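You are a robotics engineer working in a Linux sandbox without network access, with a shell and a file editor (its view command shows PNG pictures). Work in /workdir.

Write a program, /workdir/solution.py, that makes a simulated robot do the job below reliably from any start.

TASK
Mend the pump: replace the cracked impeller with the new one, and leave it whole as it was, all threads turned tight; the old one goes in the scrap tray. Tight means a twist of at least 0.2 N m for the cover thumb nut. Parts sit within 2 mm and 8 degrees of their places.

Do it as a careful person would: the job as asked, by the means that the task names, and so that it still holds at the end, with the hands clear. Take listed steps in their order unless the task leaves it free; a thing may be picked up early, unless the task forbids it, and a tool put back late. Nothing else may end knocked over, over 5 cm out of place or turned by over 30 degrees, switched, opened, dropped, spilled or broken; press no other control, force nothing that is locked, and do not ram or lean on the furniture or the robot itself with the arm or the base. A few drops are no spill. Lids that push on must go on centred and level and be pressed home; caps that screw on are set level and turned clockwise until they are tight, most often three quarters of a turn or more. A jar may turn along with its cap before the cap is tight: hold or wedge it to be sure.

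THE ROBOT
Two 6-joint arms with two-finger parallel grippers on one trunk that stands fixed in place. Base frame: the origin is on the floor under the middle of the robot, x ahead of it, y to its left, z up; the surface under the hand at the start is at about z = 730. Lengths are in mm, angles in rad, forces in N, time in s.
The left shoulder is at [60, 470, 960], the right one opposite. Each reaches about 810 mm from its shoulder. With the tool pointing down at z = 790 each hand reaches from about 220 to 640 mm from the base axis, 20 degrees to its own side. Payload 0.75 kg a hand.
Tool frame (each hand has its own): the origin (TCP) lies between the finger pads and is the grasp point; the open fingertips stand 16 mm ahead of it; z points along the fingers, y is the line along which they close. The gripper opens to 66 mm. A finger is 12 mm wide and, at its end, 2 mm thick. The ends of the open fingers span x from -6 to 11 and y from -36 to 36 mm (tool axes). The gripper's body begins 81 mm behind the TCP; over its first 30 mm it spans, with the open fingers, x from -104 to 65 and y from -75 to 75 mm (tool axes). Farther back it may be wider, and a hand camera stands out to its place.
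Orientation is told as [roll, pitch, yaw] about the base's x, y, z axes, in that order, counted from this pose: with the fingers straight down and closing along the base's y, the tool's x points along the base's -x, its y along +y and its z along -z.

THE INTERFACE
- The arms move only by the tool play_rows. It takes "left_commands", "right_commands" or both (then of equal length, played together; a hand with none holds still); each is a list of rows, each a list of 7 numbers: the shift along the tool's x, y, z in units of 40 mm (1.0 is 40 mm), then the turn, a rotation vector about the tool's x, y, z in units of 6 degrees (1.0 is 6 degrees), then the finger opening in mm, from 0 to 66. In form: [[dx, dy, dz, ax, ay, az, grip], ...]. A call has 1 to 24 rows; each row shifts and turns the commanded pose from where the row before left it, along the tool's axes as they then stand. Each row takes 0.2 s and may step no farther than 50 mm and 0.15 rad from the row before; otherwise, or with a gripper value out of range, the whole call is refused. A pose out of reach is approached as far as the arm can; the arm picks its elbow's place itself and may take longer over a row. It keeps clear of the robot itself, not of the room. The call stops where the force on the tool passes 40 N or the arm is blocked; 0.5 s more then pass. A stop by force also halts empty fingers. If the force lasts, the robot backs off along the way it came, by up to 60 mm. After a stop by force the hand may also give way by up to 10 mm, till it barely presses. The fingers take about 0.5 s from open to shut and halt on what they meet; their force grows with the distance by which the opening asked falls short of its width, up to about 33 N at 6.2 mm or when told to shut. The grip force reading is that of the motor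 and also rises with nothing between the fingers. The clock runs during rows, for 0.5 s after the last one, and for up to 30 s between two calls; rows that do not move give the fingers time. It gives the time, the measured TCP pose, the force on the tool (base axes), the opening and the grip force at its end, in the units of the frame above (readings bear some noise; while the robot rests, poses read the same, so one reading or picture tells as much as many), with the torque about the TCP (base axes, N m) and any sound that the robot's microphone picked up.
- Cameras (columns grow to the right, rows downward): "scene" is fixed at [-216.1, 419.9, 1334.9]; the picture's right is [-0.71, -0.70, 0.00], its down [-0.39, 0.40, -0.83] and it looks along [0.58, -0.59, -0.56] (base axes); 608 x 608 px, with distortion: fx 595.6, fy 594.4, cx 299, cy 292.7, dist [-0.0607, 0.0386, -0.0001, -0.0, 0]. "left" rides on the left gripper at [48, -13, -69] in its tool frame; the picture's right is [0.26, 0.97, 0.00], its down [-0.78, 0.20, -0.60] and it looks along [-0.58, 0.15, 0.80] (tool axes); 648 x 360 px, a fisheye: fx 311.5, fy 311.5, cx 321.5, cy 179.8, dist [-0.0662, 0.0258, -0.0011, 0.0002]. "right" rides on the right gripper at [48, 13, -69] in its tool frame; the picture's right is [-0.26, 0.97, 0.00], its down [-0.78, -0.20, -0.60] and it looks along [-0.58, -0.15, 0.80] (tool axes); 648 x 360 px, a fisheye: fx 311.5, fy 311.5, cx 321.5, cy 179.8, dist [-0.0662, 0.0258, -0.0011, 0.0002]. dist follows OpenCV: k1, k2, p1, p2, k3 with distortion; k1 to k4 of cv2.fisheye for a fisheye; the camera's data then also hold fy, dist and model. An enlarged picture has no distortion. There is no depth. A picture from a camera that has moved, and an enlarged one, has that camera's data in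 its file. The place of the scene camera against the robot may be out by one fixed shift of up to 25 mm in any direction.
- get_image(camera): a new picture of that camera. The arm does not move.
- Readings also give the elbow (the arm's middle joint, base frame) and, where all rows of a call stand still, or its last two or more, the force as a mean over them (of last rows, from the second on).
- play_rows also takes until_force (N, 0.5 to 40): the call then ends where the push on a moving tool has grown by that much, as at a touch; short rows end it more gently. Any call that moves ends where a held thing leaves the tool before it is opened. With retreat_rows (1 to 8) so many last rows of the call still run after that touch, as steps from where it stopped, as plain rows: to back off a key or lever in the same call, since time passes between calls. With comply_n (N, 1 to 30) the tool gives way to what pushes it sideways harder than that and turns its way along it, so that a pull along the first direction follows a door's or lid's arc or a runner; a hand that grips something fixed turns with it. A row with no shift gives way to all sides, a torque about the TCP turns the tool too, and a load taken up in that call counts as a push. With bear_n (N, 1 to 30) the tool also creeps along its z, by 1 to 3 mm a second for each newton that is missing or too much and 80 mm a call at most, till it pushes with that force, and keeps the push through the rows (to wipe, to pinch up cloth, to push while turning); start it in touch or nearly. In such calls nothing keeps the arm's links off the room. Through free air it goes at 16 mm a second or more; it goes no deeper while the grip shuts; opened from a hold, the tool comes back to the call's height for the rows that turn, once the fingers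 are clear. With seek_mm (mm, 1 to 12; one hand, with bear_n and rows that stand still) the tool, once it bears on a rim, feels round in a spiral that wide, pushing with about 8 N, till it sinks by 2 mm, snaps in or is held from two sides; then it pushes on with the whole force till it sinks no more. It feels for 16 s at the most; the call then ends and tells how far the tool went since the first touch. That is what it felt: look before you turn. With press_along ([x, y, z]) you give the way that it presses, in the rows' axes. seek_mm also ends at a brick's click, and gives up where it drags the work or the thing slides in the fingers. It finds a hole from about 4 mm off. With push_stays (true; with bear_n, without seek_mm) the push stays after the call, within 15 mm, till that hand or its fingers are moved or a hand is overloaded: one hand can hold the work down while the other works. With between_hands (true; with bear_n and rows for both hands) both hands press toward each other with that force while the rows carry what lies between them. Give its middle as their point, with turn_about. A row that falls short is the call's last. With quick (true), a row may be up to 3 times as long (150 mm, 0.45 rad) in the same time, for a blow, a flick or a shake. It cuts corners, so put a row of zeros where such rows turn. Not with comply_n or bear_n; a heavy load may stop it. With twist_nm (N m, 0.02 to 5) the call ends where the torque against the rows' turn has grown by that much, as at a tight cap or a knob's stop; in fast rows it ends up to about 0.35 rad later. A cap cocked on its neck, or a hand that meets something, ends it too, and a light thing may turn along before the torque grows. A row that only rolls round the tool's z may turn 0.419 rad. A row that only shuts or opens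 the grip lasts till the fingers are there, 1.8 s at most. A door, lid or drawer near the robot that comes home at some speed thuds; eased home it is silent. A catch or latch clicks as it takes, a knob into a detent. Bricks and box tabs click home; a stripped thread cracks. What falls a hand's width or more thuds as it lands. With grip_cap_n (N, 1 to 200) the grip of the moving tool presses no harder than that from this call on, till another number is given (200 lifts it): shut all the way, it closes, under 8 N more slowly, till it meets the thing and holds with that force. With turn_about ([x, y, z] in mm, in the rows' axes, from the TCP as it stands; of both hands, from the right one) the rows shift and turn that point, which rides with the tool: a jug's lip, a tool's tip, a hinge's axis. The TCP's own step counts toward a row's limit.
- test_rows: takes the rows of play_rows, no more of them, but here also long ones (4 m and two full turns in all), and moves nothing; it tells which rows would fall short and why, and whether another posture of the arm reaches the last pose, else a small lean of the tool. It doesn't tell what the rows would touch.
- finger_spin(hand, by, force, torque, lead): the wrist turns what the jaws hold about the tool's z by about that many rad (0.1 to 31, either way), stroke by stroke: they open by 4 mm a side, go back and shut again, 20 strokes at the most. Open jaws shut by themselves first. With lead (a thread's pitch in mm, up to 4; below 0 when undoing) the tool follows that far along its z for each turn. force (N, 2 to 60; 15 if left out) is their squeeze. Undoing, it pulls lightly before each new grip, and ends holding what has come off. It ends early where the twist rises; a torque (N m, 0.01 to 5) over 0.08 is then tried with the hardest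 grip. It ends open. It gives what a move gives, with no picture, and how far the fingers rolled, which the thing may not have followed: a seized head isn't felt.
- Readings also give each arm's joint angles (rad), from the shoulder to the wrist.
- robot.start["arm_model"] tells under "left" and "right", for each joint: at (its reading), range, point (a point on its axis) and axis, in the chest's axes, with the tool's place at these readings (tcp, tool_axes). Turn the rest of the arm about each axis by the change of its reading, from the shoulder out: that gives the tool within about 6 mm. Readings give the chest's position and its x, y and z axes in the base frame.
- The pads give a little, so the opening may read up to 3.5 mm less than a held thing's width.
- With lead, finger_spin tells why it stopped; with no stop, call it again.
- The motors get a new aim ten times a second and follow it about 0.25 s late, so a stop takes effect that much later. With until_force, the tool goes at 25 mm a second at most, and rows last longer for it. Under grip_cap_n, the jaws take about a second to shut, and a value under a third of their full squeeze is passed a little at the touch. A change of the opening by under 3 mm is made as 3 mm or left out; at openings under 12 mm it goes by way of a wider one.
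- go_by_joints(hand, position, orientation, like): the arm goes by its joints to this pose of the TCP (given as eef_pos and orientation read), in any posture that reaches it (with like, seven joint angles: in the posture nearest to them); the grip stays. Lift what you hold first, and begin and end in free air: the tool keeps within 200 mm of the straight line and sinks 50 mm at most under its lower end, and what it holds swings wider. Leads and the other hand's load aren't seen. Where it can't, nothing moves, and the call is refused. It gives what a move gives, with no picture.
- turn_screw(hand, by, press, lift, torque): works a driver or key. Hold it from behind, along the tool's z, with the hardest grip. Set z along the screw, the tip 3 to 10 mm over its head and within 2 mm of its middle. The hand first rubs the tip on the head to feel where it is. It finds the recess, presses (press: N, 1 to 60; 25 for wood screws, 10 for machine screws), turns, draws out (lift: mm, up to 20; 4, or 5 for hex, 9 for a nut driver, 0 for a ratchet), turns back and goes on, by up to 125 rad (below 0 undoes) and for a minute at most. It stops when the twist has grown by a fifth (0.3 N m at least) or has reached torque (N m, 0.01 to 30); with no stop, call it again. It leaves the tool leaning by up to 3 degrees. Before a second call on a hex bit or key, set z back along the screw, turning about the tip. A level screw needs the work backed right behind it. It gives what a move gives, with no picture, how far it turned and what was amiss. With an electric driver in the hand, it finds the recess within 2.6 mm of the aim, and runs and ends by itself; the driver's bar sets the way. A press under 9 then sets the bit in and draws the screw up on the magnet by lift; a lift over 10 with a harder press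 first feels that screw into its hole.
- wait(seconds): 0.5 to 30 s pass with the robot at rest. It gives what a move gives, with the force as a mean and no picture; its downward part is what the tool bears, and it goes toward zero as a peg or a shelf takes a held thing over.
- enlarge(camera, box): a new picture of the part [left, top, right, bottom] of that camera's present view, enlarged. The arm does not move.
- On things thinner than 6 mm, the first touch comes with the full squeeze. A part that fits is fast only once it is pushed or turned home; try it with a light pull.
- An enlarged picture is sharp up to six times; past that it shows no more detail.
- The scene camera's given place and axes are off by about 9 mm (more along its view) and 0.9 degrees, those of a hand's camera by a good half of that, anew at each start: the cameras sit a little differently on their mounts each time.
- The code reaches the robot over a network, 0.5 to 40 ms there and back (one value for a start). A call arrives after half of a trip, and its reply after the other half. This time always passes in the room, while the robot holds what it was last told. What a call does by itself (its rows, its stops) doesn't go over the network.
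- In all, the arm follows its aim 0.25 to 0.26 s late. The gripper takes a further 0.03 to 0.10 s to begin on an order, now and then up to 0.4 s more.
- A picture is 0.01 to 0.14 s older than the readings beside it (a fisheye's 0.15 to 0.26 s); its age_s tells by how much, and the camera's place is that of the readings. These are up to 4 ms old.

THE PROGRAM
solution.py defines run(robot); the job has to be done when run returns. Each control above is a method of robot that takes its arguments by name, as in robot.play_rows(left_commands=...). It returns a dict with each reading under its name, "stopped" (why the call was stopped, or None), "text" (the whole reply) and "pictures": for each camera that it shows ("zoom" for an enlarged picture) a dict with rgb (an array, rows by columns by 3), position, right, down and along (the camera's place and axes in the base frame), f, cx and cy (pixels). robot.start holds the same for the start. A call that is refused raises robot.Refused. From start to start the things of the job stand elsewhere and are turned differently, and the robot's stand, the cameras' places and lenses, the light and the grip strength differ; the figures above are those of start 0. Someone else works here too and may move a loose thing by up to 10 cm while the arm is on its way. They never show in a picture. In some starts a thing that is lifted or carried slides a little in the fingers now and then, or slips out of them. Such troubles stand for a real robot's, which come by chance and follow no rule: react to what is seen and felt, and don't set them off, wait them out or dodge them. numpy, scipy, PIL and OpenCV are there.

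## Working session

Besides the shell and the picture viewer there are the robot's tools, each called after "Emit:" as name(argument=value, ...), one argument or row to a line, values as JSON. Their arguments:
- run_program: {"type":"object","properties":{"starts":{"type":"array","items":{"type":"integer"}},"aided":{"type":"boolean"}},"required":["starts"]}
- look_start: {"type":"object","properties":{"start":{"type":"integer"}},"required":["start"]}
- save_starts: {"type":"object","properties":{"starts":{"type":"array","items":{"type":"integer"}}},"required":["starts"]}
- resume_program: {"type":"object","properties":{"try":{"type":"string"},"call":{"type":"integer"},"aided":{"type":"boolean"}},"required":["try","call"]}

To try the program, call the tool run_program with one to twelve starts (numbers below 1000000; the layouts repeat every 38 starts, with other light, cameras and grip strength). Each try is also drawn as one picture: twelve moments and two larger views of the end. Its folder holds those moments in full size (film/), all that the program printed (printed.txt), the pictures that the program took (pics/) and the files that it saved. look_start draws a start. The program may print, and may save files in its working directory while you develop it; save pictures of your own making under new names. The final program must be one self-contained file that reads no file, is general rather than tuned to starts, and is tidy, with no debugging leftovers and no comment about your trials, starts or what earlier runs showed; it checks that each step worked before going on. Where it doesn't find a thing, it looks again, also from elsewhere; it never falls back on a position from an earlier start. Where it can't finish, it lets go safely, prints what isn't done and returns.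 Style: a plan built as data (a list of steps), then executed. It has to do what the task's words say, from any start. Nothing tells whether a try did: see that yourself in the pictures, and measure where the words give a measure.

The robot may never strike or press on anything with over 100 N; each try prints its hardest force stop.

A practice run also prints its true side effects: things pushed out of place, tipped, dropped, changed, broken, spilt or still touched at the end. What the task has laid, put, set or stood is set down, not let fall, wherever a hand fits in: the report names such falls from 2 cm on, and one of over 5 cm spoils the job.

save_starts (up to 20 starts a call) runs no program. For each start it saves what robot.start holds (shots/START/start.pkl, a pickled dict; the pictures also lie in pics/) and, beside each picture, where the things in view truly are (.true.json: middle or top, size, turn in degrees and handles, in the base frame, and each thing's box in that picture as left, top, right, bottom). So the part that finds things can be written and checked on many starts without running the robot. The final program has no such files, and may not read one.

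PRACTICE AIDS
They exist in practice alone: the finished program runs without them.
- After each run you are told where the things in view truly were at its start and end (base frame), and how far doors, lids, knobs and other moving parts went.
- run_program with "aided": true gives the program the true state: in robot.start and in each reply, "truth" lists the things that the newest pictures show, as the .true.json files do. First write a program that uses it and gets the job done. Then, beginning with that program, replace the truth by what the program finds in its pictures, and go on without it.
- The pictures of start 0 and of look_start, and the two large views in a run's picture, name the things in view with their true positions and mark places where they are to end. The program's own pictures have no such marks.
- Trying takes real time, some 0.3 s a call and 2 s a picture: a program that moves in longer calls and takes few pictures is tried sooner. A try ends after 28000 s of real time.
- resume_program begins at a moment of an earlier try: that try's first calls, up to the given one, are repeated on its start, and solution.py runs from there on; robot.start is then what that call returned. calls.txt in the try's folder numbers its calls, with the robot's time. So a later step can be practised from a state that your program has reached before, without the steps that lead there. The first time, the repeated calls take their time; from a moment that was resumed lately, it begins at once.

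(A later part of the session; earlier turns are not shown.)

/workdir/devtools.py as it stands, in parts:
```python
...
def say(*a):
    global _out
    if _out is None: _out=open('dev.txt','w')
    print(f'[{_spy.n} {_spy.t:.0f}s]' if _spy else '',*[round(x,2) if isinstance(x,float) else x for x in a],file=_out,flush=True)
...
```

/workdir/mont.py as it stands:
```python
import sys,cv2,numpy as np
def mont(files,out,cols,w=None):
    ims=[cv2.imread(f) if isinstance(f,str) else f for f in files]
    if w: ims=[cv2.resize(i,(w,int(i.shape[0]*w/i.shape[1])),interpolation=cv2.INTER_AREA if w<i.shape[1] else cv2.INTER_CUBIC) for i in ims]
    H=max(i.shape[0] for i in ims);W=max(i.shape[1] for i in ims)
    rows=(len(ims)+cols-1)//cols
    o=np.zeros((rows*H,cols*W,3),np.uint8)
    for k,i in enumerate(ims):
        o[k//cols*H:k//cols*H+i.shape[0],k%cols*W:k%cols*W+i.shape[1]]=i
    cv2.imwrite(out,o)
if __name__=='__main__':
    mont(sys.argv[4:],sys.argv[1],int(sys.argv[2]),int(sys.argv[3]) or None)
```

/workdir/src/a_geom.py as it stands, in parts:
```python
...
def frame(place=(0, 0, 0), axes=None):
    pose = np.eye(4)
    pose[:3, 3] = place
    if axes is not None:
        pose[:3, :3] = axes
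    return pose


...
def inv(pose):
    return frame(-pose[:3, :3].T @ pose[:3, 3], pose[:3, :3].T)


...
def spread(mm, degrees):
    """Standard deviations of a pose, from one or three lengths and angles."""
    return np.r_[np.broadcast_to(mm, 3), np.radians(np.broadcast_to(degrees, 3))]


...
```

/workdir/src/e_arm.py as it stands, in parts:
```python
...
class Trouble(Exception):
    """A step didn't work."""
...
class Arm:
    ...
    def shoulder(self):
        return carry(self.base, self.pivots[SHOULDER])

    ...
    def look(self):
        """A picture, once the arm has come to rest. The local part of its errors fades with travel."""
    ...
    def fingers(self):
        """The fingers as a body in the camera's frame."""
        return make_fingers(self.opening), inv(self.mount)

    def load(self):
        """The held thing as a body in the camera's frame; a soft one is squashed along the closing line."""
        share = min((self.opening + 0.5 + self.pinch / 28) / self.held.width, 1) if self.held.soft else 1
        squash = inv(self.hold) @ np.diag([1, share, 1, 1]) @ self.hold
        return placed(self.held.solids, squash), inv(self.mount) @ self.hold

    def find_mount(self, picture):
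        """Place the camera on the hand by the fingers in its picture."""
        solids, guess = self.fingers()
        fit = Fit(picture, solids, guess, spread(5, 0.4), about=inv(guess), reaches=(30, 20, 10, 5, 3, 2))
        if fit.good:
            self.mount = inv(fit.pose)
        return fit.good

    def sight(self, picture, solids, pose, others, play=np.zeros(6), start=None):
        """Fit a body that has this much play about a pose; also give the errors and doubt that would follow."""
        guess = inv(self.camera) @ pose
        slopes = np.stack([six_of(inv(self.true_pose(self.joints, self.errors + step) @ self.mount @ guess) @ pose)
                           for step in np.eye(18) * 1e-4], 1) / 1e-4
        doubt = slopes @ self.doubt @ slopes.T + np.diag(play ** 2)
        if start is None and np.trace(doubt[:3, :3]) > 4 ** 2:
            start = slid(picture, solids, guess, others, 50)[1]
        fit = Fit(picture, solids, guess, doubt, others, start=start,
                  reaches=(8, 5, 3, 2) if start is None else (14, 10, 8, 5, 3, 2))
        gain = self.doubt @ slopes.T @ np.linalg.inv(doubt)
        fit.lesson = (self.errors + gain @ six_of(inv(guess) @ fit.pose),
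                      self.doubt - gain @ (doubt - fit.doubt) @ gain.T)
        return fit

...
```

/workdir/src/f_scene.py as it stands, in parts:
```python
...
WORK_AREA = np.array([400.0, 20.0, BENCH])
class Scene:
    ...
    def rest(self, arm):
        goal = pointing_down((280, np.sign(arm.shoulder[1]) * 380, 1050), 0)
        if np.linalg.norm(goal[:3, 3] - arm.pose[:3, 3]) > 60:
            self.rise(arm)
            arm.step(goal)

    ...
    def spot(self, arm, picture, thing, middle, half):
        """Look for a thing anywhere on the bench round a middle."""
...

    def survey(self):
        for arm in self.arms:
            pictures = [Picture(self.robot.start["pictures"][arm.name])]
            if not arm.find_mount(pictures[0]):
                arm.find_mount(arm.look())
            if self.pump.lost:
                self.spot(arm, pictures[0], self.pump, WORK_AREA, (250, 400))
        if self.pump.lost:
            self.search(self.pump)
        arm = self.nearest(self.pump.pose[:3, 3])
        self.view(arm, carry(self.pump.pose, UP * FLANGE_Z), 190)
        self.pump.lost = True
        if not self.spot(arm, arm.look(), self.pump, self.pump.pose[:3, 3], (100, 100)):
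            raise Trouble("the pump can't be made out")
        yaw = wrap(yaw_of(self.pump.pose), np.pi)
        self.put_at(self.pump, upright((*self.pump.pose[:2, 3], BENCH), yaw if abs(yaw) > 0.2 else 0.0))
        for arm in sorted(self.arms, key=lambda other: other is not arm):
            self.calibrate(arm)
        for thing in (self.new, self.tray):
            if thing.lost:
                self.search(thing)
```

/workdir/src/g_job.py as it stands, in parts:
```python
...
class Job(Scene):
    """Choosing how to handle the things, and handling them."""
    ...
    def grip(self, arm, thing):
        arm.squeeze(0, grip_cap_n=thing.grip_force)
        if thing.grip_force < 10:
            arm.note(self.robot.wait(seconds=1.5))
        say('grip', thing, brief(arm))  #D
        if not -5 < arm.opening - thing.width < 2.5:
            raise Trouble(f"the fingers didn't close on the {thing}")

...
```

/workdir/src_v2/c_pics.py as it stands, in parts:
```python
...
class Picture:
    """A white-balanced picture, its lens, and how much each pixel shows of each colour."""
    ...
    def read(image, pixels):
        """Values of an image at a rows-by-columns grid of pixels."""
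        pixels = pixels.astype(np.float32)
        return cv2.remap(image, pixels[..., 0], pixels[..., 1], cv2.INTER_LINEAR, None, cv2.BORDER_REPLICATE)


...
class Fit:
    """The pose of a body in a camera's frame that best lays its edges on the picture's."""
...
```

View /workdir/v/a.png

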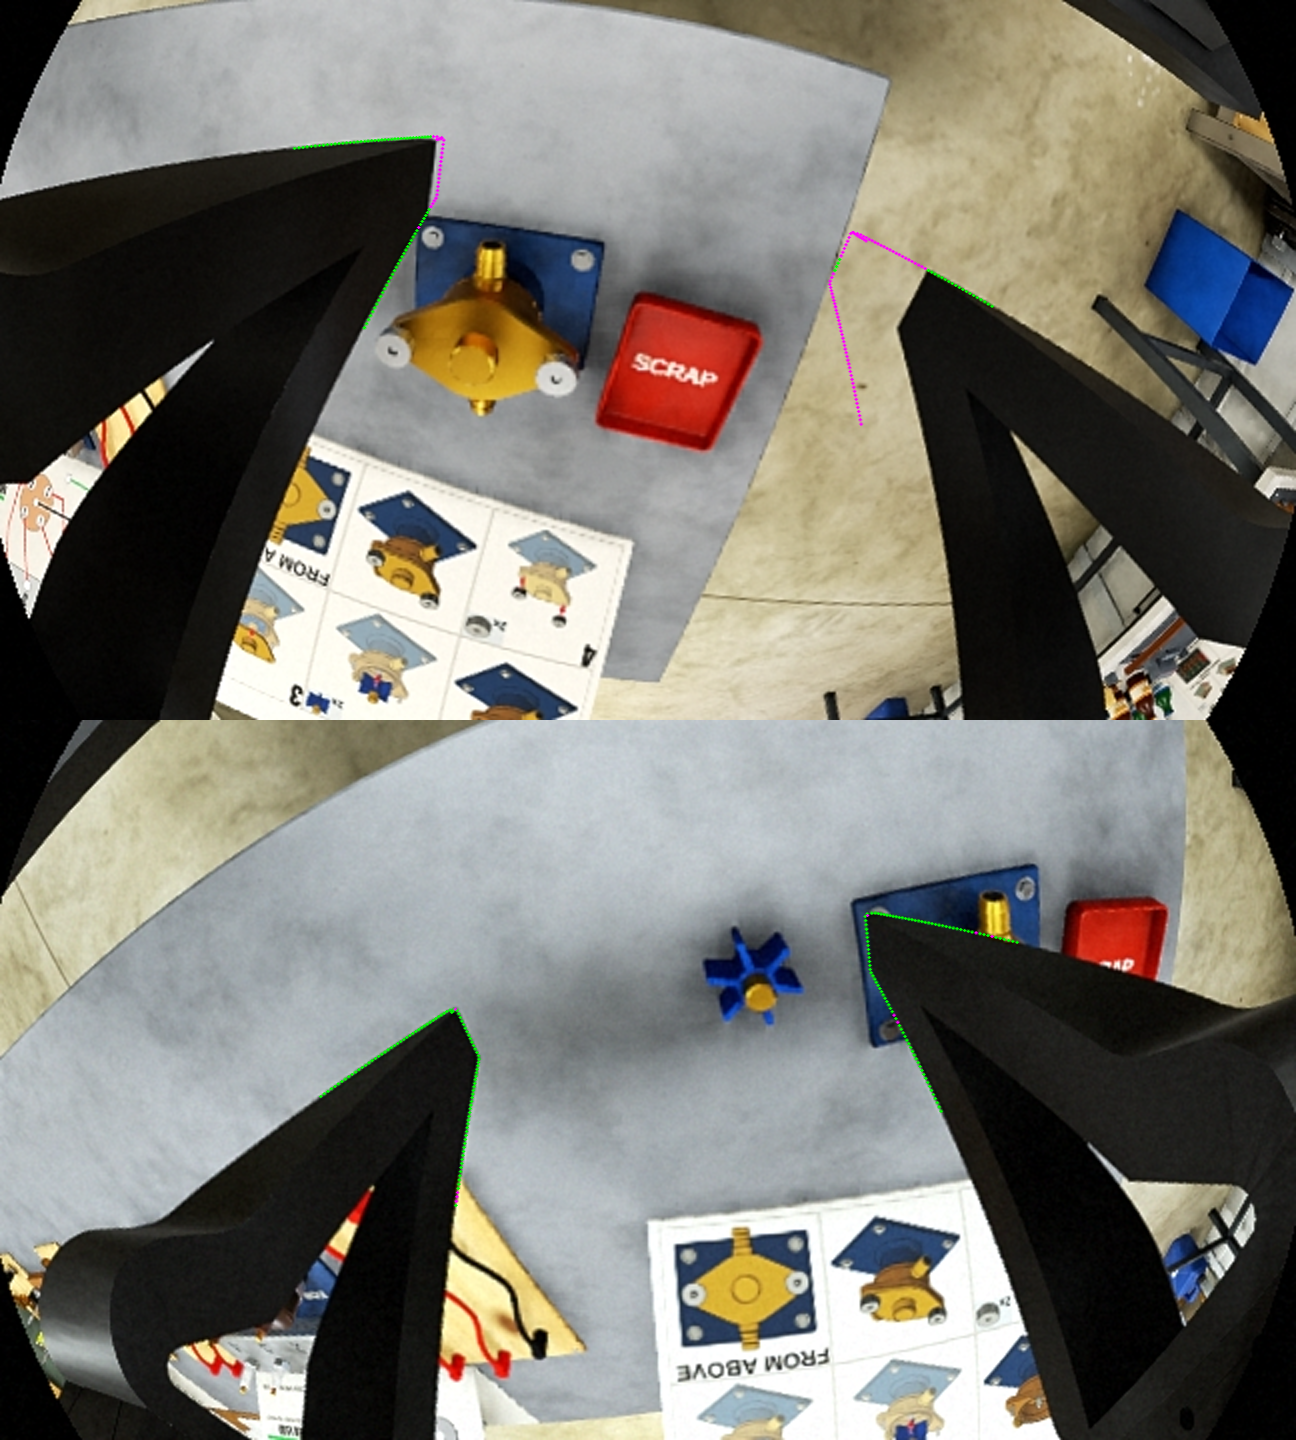

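```bash
cd /workdir; ls shots | wc -l; cat > t25.py <<'EOF'
from dv import *
import itertools
rows=[]
for s in sorted(map(int,os.listdir('shots')) if (os:=__import__('os')) else []):
    class R: start=pickle.load(open(f'shots/{s}/start.pkl','rb'))
    job=Job(R)
    for arm in job.arms:
        p=Picture(R.start['pictures'][arm.name]); m0=arm.mount.copy()
        solids,guess=arm.fingers(); t=time.time()
        fits=[Fit(p, solids, guess, spread(5, 0.4), about=inv(guess), reaches=(30, 20, 10, 5, 3, 2),start=guess@frame(o)) for o in [(0,0,0),*itertools.product((-6,6),repeat=3)]]
        f=max(fits,key=lambda f:f.support); d=inv(f.pose)[:3,3]-m0[:3,3]
        print(s,arm.name[0],np.array([x.support for x in fits]),d.round(1),inv(f.pose)[:3,3].round(1),f'{time.time()-t:.1f}',flush=True); rows.append(np.r_[d,inv(f.pose)[:3,3]*(1,np.sign(arm.shoulder[1]),1),f.support])
rows=np.array(rows); print(rows.mean(0),rows.std(0),np.sort(rows[:,-1])[:10])
EOF
python t25.py
```

```text
38
0 l [0.98 0.98 0.98 0.98 0.98 0.98 0.98 0.98 0.98] [-5.6  0.5  6.2] [ 42.2 -11.9 -64.7] 0.3
0 r [0.99 0.99 0.99 0.99 0.99 0.99 0.99 0.99 0.99] [-2.3 -0.9 -7.3] [ 44.6  11.9 -75.9] 0.2
1 l [0.91 0.91 0.91 0.91 0.91 0.91 0.91 0.91 0.91] [-1.3  2.8 -0.2] [ 46.2  -9.6 -71. ] 0.3
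1 r [0.8 0.8 0.8 0.8 0.8 0.8 0.8 0.8 0.8] [-5.6 -1.   0.9] [ 41.4  10.8 -67.8] 0.2
2 l [0.88 0.88 0.88 0.88 0.88 0.88 0.88 0.88 0.88] [-3.9  2.   0.3] [ 43.9 -11.1 -70.6] 0.3
2 r [0.79 0.79 0.79 0.29 0.79 0.79 0.79 0.79 0.79] [-5.6  0.1  2.8] [ 43.2  12.2 -66. ] 0.3
3 l [0.97 0.97 0.97 0.96 0.97 0.96 0.17 0.97 0.97] [ 2.8 -0.2  4.8] [ 50.8 -12.5 -65.8] 0.3
3 r [0.92 0.92 0.92 0.92 0.92 0.92 0.92 0.92 0.92] [ 3.4 -0.6  0.9] [ 50.   12.1 -67.7] 0.2
4 l [0.96 0.96 0.96 0.96 0.96 0.96 0.33 0.96 0.96] [-3.3 -0.5  7. ] [ 44.9 -13.2 -64. ] 0.3
4 r [0.97 0.97 0.97 0.97 0.97 0.97 0.97 0.97 0.22] [ 1.8  2.4 -1.8] [ 50.   16.3 -70.5] 0.3
5 l [0.93 0.93 0.93 0.93 0.93 0.93 0.27 0.93 0.93] [-2.3 -1.3  4.4] [ 45.6 -13.9 -66.2] 0.3
5 r [0.93 0.93 0.93 0.93 0.93 0.93 0.93 0.93 0.93] [-2.3  2.6  4. ] [ 45.7  16.2 -64.8] 0.3
6 l [0.99 0.99 0.99 0.99 0.99 0.99 0.99 0.99 0.99] [-2.5  1.8  5.8] [ 45.6 -10.5 -65.2] 0.3
6 r [0.97 0.97 0.97 0.97 0.97 0.97 0.97 0.97 0.97] [-1.5 -2.4  9.1] [ 45.4  10.3 -59.7] 0.3
7 l [0.94 0.94 0.94 0.94 0.94 0.94 0.94 0.48 0.94] [-3.   5.8  0.8] [ 44.8  -7.  -69.9] 0.3
7 r [0.95 0.26 0.49 0.95 0.95 0.49 0.49 0.95 0.95] [-7.3 -3.2 -0.3] [ 41.4   9.5 -69.3] 0.3
8 l [0.48 0.26 0.38 0.04 0.03 0.48 0.48 0.99 0.99] [-14.6  -1.   16.9] [ 33.4 -13.9 -54. ] 0.2
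8 r [0.96 0.96 0.96 0.96 0.96 0.96 0.96 0.96 0.96] [-0.8 -4.6  0.1] [ 47.8   8.8 -68.4] 0.2
9 l [0.93 0.93 0.93 0.93 0.93 0.93 0.19 0.16 0.29] [ 6.8 -2.3 -4.8] [ 54.8 -15.2 -76. ] 0.2
9 r [0.98 0.98 0.98 0.98 0.98 0.98 0.98 0.98 0.98] [ 5.5 -0.4 -7.2] [ 54.2  12.9 -75.7] 0.2
10 l [0.99 0.99 0.99 0.99 0.99 0.99 0.99 0.99 0.99] [ 1.4 -2.9  4.3] [ 49.4 -15.6 -66.5] 0.2
10 r [0.93 0.93 0.93 0.93 0.93 0.93 0.18 0.93 0.93] [ 6.2  0.3 -2.2] [ 53.5  13.9 -70.6] 0.2
11 l [0.97 0.21 0.31 0.25 0.97 0.97 0.97 0.97 0.97] [-12.9   1.    8.6] [ 35.3 -12.3 -62.7] 0.2
11 r [0.97 0.97 0.97 0.97 0.97 0.97 0.97 0.97 0.97] [-3.4 -2.8  8.8] [ 45.4  10.8 -59.7] 0.2
12 l [0.99 0.99 0.99 0.99 0.99 0.99 0.99 0.99 0.99] [-3.3 -3.8  1.5] [ 44.6 -16.6 -69.9] 0.3
12 r [0.98 0.99 0.98 0.98 0.98 0.99 0.99 0.98 0.99] [  5.2   0.3 -14.2] [ 53.2  12.8 -81.3] 0.3
13 l [0.99 0.99 0.99 0.99 0.99 0.99 0.99 0.99 0.99] [-0.9  0.8  3.5] [ 46.6 -12.  -67.6] 0.2
13 r [0.96 0.96 0.96 0.96 0.96 0.96 0.96 0.96 0.96] [ 0.2  0.9 -6.8] [ 49.3  13.4 -75.2] 0.2
14 l [0.9 0.9 0.9 0.9 0.9 0.9 0.9 0.9 0.9] [ 0.9 -2.6 -1.9] [ 48.3 -15.6 -72.6] 0.3
14 r [0.92 0.92 0.92 0.92 0.92 0.92 0.92 0.92 0.92] [ 6.9  2.3 -9.4] [ 55.3  14.3 -78.4] 0.3
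15 l [0.99 0.99 0.99 0.99 0.99 0.99 0.99 0.99 0.99] [ 1.5 -1.1 -1.7] [ 49.7 -13.4 -73.1] 0.2
15 r [0.93 0.93 0.93 0.93 0.93 0.93 0.93 0.93 0.93] [ 4.2 -5.6 -1.5] [ 50.4   7.7 -70. ] 0.3
16 l [0.97 0.66 0.97 0.97 0.97 0.97 0.97 0.97 0.97] [-6.9 -0.3  6.7] [ 41.2 -13.2 -64. ] 0.3
16 r [0.92 0.92 0.92 0.92 0.92 0.32 0.07 0.92 0.31] [ 5.4 -3.1  1.8] [ 54.1  10.1 -67.1] 0.3
17 l [0.96 0.6  0.96 0.43 0.43 0.96 0.96 0.96 0.96] [-9.7 -2.1  9.8] [ 38.5 -14.8 -61.7] 0.3
17 r [0.83 0.83 0.83 0.31 0.83 0.83 0.83 0.83 0.83] [-7.5  1.2  2.2] [ 40.5  15.4 -66.5] 0.3
18 l [0.94 0.94 0.94 0.94 0.94 0.94 0.94 0.94 0.94] [-2.  -1.7 -2. ] [ 45.8 -14.3 -72.4] 0.3
18 r [0.98 0.98 0.98 0.98 0.98 0.98 0.98 0.98 0.98] [-2.8 -0.3  6.8] [ 44.5  11.7 -61.8] 0.3
19 l [0.99 0.99 0.99 0.99 0.99 0.99 0.99 0.99 0.99] [ 2.   0.8 -0.8] [ 50.  -11.6 -71.6] 0.3
19 r [0.79 0.79 0.79 0.79 0.79 0.79 0.79 0.79 0.79] [ 2.2  0.4 -0.9] [ 48.9  13.3 -69.5] 0.3
20 l [0.97 0.97 0.97 0.97 0.97 0.97 0.97 0.97 0.97] [ 3.4 -6.5 -1.5] [ 51.1 -18.7 -72.5] 0.3
20 r [0.94 0.4  0.4  0.94 0.94 0.39 0.4  0.94 0.94] [-0.2 -4.9  4.4] [ 46.6   7.7 -64.3] 0.3
21 l [1. 1. 1. 1. 1. 1. 1. 1. 1.] [ 4.7 -7.7 -9. ] [ 52.4 -20.2 -79.8] 0.3
21 r [0.98 0.98 0.98 0.98 0.98 0.98 0.98 0.98 0.98] [ 6.2  3.1 -6.3] [ 54.2  14.5 -75.3] 0.3
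22 l [0.98 0.98 0.98 0.98 0.98 0.98 0.98 0.98 0.19] [ 0.7 -2.5  5.8] [ 48.2 -15.2 -65.3] 0.3
22 r [0.98 0.98 0.98 0.98 0.98 0.98 0.98 0.98 0.98] [-1.5  6.7 -6. ] [ 47.1  18.4 -74.7] 0.3
23 l [1. 1. 1. 1. 1. 1. 1. 1. 1.] [-0.1 -5.5  0.6] [ 47.3 -18.  -70.3] 0.3
23 r [0.99 0.99 0.99 0.99 0.99 0.99 0.99 0.99 0.99] [ 0.7 -0.6  0.3] [ 48.5  11.  -68.4] 0.3
24 l [0.91 0.91 0.91 0.91 0.91 0.91 0.18 0.91 0.22] [ 2.5 -1.6 -0.1] [ 50.3 -14.4 -70.7] 0.3
24 r [0.96 0.96 0.44 0.96 0.96 0.96 0.97 0.96 0.96] [-3.1 -5.9  2.5] [ 45.8   6.8 -66.3] 0.3
25 l [0.99 0.99 0.99 0.99 0.99 0.99 0.25 0.99 0.09] [ 0.2  0.6 12.8] [ 48.2 -12.4 -58.3] 0.3
25 r [0.9 0.9 0.9 0.9 0.9 0.9 0.9 0.9 0.9] [-1.7  0.6  5.6] [ 47.3  14.  -62.7] 0.3
26 l [0.89 0.89 0.89 0.58 0.89 0.89 0.89 0.89 0.89] [-6.5  1.5  5.5] [ 41.5 -11.1 -64.9] 0.3
26 r [0.92 0.92 0.92 0.92 0.92 0.92 0.92 0.92 0.92] [-0.3 -1.5 -0.8] [ 46.9  11.9 -69.5] 0.3
27 l [1. 1. 1. 1. 1. 1. 1. 1. 1.] [ 3.7 -3.7 -1.7] [ 51.3 -16.4 -72.7] 0.3
27 r [0.99 0.99 0.99 0.99 0.99 0.99 0.99 0.99 0.99] [ 1.4  1.2 -5. ] [ 49.5  12.9 -73.4] 0.2
28 l [0.99 0.99 0.99 0.99 0.99 0.99 0.99 0.99 0.99] [-5.   3.3 14.1] [ 43.1  -9.2 -57.2] 0.3
28 r [0.79 0.79 0.79 0.79 0.79 0.79 0.27 0.19 0.19] [ 6.  -0.9  3.1] [ 52.5  11.4 -65.4] 0.3
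29 l [0.92 0.92 0.92 0.92 0.92 0.92 0.19 0.45 0.09] [-0.1  4.2  8.4] [ 47.7  -8.2 -62.5] 0.3
29 r [0.96 0.5  0.5  0.96 0.96 0.5  0.5  0.96 0.96] [-1.3 -5.  -4.3] [ 45.6   8.2 -73.1] 0.3
30 l [0.97 0.97 0.97 0.97 0.97 0.97 0.97 0.97 0.97] [-0.6  2.7 -0.7] [ 46.7 -10.3 -71.4] 0.3
30 r [0.99 0.99 0.99 0.99 0.99 0.99 0.99 0.99 0.99] [ 5.6 -1.9 -9.3] [ 54.1  10.1 -78.1] 0.2
31 l [1. 1. 1. 1. 1. 1. 1. 1. 1.] [ 6.7  0.5 -7. ] [ 54.8 -12.  -78.2] 0.3
31 r [0.92 0.92 0.92 0.92 0.92 0.92 0.92 0.92 0.92] [-3.1 -0.  -0.1] [ 43.7  13.9 -68.8] 0.3
32 l [0.98 0.98 0.98 0.98 0.98 0.98 0.98 0.98 0.98] [ 2.  -0.7  4.4] [ 49.8 -12.7 -66.4] 0.3
32 r [0.9 0.9 0.9 0.9 0.9 0.9 0.9 0.9 0.9] [-2.1 -2.8 -3. ] [ 44.5   9.7 -71.6] 0.3
33 l [0.99 0.99 0.99 0.99 0.99 0.99 0.99 0.99 0.99] [3.1 2.4 0.2] [ 51.1  -9.7 -70.5] 0.3
33 r [0.98 0.98 0.98 0.98 0.98 0.98 0.98 0.98 0.98] [ 1.9 -0.5 -1.5] [ 48.7  12.2 -70.2] 0.3
34 l [0.94 0.94 0.94 0.94 0.94 0.94 0.34 0.94 0.94] [0.7 1.4 2.8] [ 48.8 -11.6 -68.4] 0.3
34 r [0.83 0.83 0.83 0.83 0.83 0.83 0.83 0.83 0.83] [-2.4  3.3  3.5] [ 45.6  17.2 -65.1] 0.3
35 l [0.98 0.98 0.98 0.98 0.98 0.98 0.98 0.98 0.98] [ 8.   3.8 -8.8] [ 56.4  -9.  -79.6] 0.2
35 r [0.98 0.98 0.98 0.98 0.98 0.98 0.98 0.98 0.98] [ 1.1 -4.   0.4] [ 49.1   9.7 -68.4] 0.2
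36 l [0.99 0.99 0.99 0.99 0.99 0.99 0.99 0.99 0.99] [-1.2  0.8  7.8] [ 46.4 -11.5 -63.3] 0.2
36 r [0.95 0.95 0.95 0.95 0.95 0.95 0.95 0.95 0.95] [ 4.   5.5 -6.9] [ 51.1  17.4 -75.5] 0.2
37 l [0.99 0.99 0.99 0.99 0.99 0.99 0.13 0.99 0.99] [ 5.7 -7.2 -6.5] [ 53.3 -20.4 -77.7] 0.2
37 r [0.99 0.99 0.99 0.99 0.99 0.99 0.99 0.18 0.1 ] [11.5  8.4 -9.9] [ 58.7  20.7 -75.8] 0.2
[ -0.05  -0.43   0.64  47.74 -12.78 -69.1    0.95] [4.69 3.13 5.93 4.64 3.11 5.56 0.05] [0.79 0.79 0.79 0.8  0.83 0.83 0.88 0.89 0.9  0.9 ]
```

```bash
cd /workdir; cat > ed.py <<'EOF'
def sub(path, old, new):
    path='/workdir/src/'+path; s=open(path).read(); assert s.count(old)==1, (s.count(old),old)
    open(path,'w').write(s.replace(old,new))
def between(path, a, b, new):
    path='/workdir/src/'+path; s=open(path).read(); assert s.count(a)==1,(s.count(a),a); i=s.index(a); j=s.index(b,i) if b else len(s)
    open(path,'w').write(s[:i]+new+s[j:])
EOF
python - <<'EOF'
from ed import *
between('e_arm.py','    def find_mount(','    def sight(','''    def find_mount(self, picture):
        """Place the camera on the hand by the fingers in its picture."""
        solids, guess = self.fingers()
        shifts = [(x, y, z) for x, y in ((0, 0), (-5, -5), (-5, 5), (5, -5), (5, 5)) for z in (-14, 0, 14)]
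        fit = max((Fit(picture, solids, guess, spread(6, 0.4), (), inv(guess), (30, 20, 10, 5, 3, 2), frame(shift) @ guess)
                   for shift in shifts), key=lambda fit: fit.support)
        say('mount', self.name, fit.support, inv(fit.pose)[:3, 3])  #D
        if fit.support > 0.68:
            self.mount = inv(fit.pose)
        return fit.support > 0.68

''')
between('f_scene.py','    def survey(','        if self.pump.lost:\n            self.search','''    def survey(self):
        for arm in self.arms:
            picture = Picture(self.robot.start["pictures"][arm.name])
            if not arm.find_mount(picture):
                self.rest(arm)
                picture = arm.look()
                if not arm.find_mount(picture):
                    raise Trouble(f"the {arm.name} camera can't make out its fingers")
            if self.pump.lost:
                self.spot(arm, picture, self.pump, WORK_AREA, (250, 400))
''')
sub('g_job.py','if not -5 < arm.opening - thing.width < 2.5:','if not (-9 if thing.soft else -4) < arm.opening - thing.width < 2.5:')
EOF
python build.py dev
```

```text
1508 lines
```

Emit:
run_program(
  starts=[8,17,6,4],
  aided=true,
)

```text
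start 8: the program ran to its end; ended at 1020 s after 632 calls; force stops 0; side effects: none; picture: runs/026_start8/film.png
truly, at the start (base frame, mm): new impeller middle [473.0, -46.0, 752.0], turned -53.0 degrees; pump cover middle [500.0, 95.0, 821.0], turned -90.0 degrees; cover thumb nut middle [500.0, 149.0, 822.0], turned -90.0 degrees; cover thumb nut middle [500.0, 41.0, 822.0], turned -90.0 degrees; pump scrap top [542.0, 236.0, 734.0], turned 84.0 degrees; black lead boot middle [575.0, -331.0, 754.0], turned 0.0 degrees; scrap tray middle [542.0, 236.0, 741.0], turned 84.0 degrees
truly, at the end (base frame, mm): pump cover middle [501.0, 94.0, 821.0], turned -90.0 degrees; cover thumb nut middle [500.0, 149.0, 822.0], turned 138.0 degrees; cover thumb nut middle [500.0, 41.0, 824.0], turned -145.0 degrees; cracked impeller middle [543.0, 232.0, 756.0], turned -81.0 degrees; pump scrap top [542.0, 236.0, 734.0], turned 84.0 degrees; red lead boot middle [575.0, -393.0, 754.0], turned 0.0 degrees; black lead boot middle [575.0, -331.0, 754.0], turned 0.0 degrees; red lead boot middle [575.0, -455.0, 754.0], turned 0.0 degrees; scrap tray middle [542.0, 236.0, 741.0], turned 84.0 degrees
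The pump is mended.

start 17: the program ran to its end; ended at 1108 s after 687 calls; force stops 0; side effects: none; picture: runs/026_start17/film.png
truly, at the start (base frame, mm): new impeller middle [480.0, -230.0, 752.0], turned 3.0 degrees; pump cover middle [450.0, -55.0, 821.0], turned -90.0 degrees; cover thumb nut middle [450.0, -1.0, 822.0], turned -90.0 degrees; cover thumb nut middle [450.0, -109.0, 822.0], turned -90.0 degrees; pump scrap top [440.0, 95.0, 734.0], turned -90.0 degrees; scrap tray middle [440.0, 95.0, 741.0], turned -90.0 degrees; black lead boot middle [525.0, -481.0, 754.0], turned 0.0 degrees; leaflet middle [705.0, -107.0, 856.0], turned -108.0 degrees
truly, at the end (base frame, mm): pump cover middle [449.0, -56.0, 821.0], turned -90.0 degrees; cover thumb nut middle [450.0, -1.0, 822.0], turned 60.0 degrees; cover thumb nut middle [326.0, -130.0, 737.0], turned -165.0 degrees; cracked impeller middle [439.0, 94.0, 756.0], turned -75.0 degrees; pump scrap top [441.0, 94.0, 734.0], turned -90.0 degrees; scrap tray middle [441.0, 94.0, 741.0], turned -90.0 degrees; leaflet middle [705.0, -107.0, 856.0], turned -108.0 degrees
Trying to screw the left thumb nut tight: stopped in row 3 (right hand): the held thing left the tool; the commanded pose is now the measured one.
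Trying to screw the left thumb nut tight: the pump didn't show as expected.
Trying to screw the left thumb nut tight: the pump didn't show as expected.
Trying to screw the left thumb nut tight: the pump didn't show as expected.
Trying to screw the left thumb nut tight: the pump didn't show as expected.
Not done: screw the left thumb nut tight; set the right thumb nut on its stud; screw the right thumb nut tight; move the hands clear.

start 6: the program ran to its end; ended at 859 s after 560 calls; force stops 0; side effects: none; picture: runs/026_start6/film.png
truly, at the start (base frame, mm): new impeller middle [541.0, -96.0, 752.0], turned -111.0 degrees; pump cover middle [450.0, 95.0, 821.0], turned -90.0 degrees; cover thumb nut middle [450.0, 149.0, 822.0], turned -90.0 degrees; cover thumb nut middle [450.0, 41.0, 822.0], turned -90.0 degrees; pump scrap top [440.0, 245.0, 734.0], turned -90.0 degrees; scrap tray middle [440.0, 245.0, 741.0], turned -90.0 degrees; black lead boot middle [525.0, -331.0, 754.0], turned 0.0 degrees; red lead boot middle [525.0, -393.0, 754.0], turned 0.0 degrees
truly, at the end (base frame, mm): pump cover middle [451.0, 94.0, 821.0], turned -90.0 degrees; cover thumb nut middle [450.0, 149.0, 822.0], turned 122.0 degrees; cover thumb nut middle [450.0, 41.0, 822.0], turned 104.0 degrees; cracked impeller middle [441.0, 244.0, 756.0], turned -76.0 degrees; pump scrap top [440.0, 245.0, 734.0], turned -90.0 degrees; scrap tray middle [440.0, 245.0, 741.0], turned -90.0 degrees; red lead boot middle [525.0, -393.0, 754.0], turned 0.0 degrees; black lead boot middle [525.0, -331.0, 754.0], turned 0.0 degrees; red lead boot middle [525.0, -455.0, 754.0], turned 0.0 degrees
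Trying to unscrew the right thumb nut: stopped in row 13 (left hand): the held thing left the tool; the commanded pose is now the measured one.
Trying to set the left thumb nut on its stud: the left thumb nut is not where it was.
Trying to screw the right thumb nut tight: stopped in row 1 (left hand): the held thing left the tool; the commanded pose is now the measured one.
Trying to screw the right thumb nut tight: stopped in row 1 (left hand): the held thing left the tool; the commanded pose is now the measured one.
The pump is mended.

start 4: the program ran to its end; ended at 840 s after 538 calls; force stops 1, the hardest at 40 N; side effects: none; picture: runs/026_start4/film.png
truly, at the start (base frame, mm): new impeller middle [456.0, -138.0, 752.0], turned -150.0 degrees; pump cover middle [450.0, -5.0, 821.0], turned -90.0 degrees; cover thumb nut middle [450.0, 49.0, 822.0], turned -90.0 degrees; cover thumb nut middle [450.0, -59.0, 822.0], turned -90.0 degrees; pump scrap top [440.0, 145.0, 734.0], turned -90.0 degrees; scrap tray middle [440.0, 145.0, 741.0], turned -90.0 degrees; black lead boot middle [525.0, -431.0, 754.0], turned 0.0 degrees; leaflet middle [723.0, -95.0, 856.0], turned -92.0 degrees
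truly, at the end (base frame, mm): pump cover middle [450.0, -4.0, 821.0], turned -90.0 degrees; cover thumb nut middle [450.0, 49.0, 822.0], turned 102.0 degrees; cover thumb nut middle [450.0, -59.0, 822.0], turned 163.0 degrees; cracked impeller middle [437.0, 142.0, 756.0], turned -90.0 degrees; pump scrap top [440.0, 145.0, 734.0], turned -90.0 degrees; black lead boot middle [525.0, -431.0, 754.0], turned 0.0 degrees; red lead boot middle [525.0, -493.0, 754.0], turned 0.0 degrees; scrap tray middle [440.0, 145.0, 741.0], turned -90.0 degrees
Trying to lay the cover aside: something is in the way of the cover.
Trying to lay the cover aside: stopped in row 8 (right hand): the force on the tool passed its limit at 40 N (the readings are from after the stop); the commanded pose is now the measured one.
The pump is mended.
```

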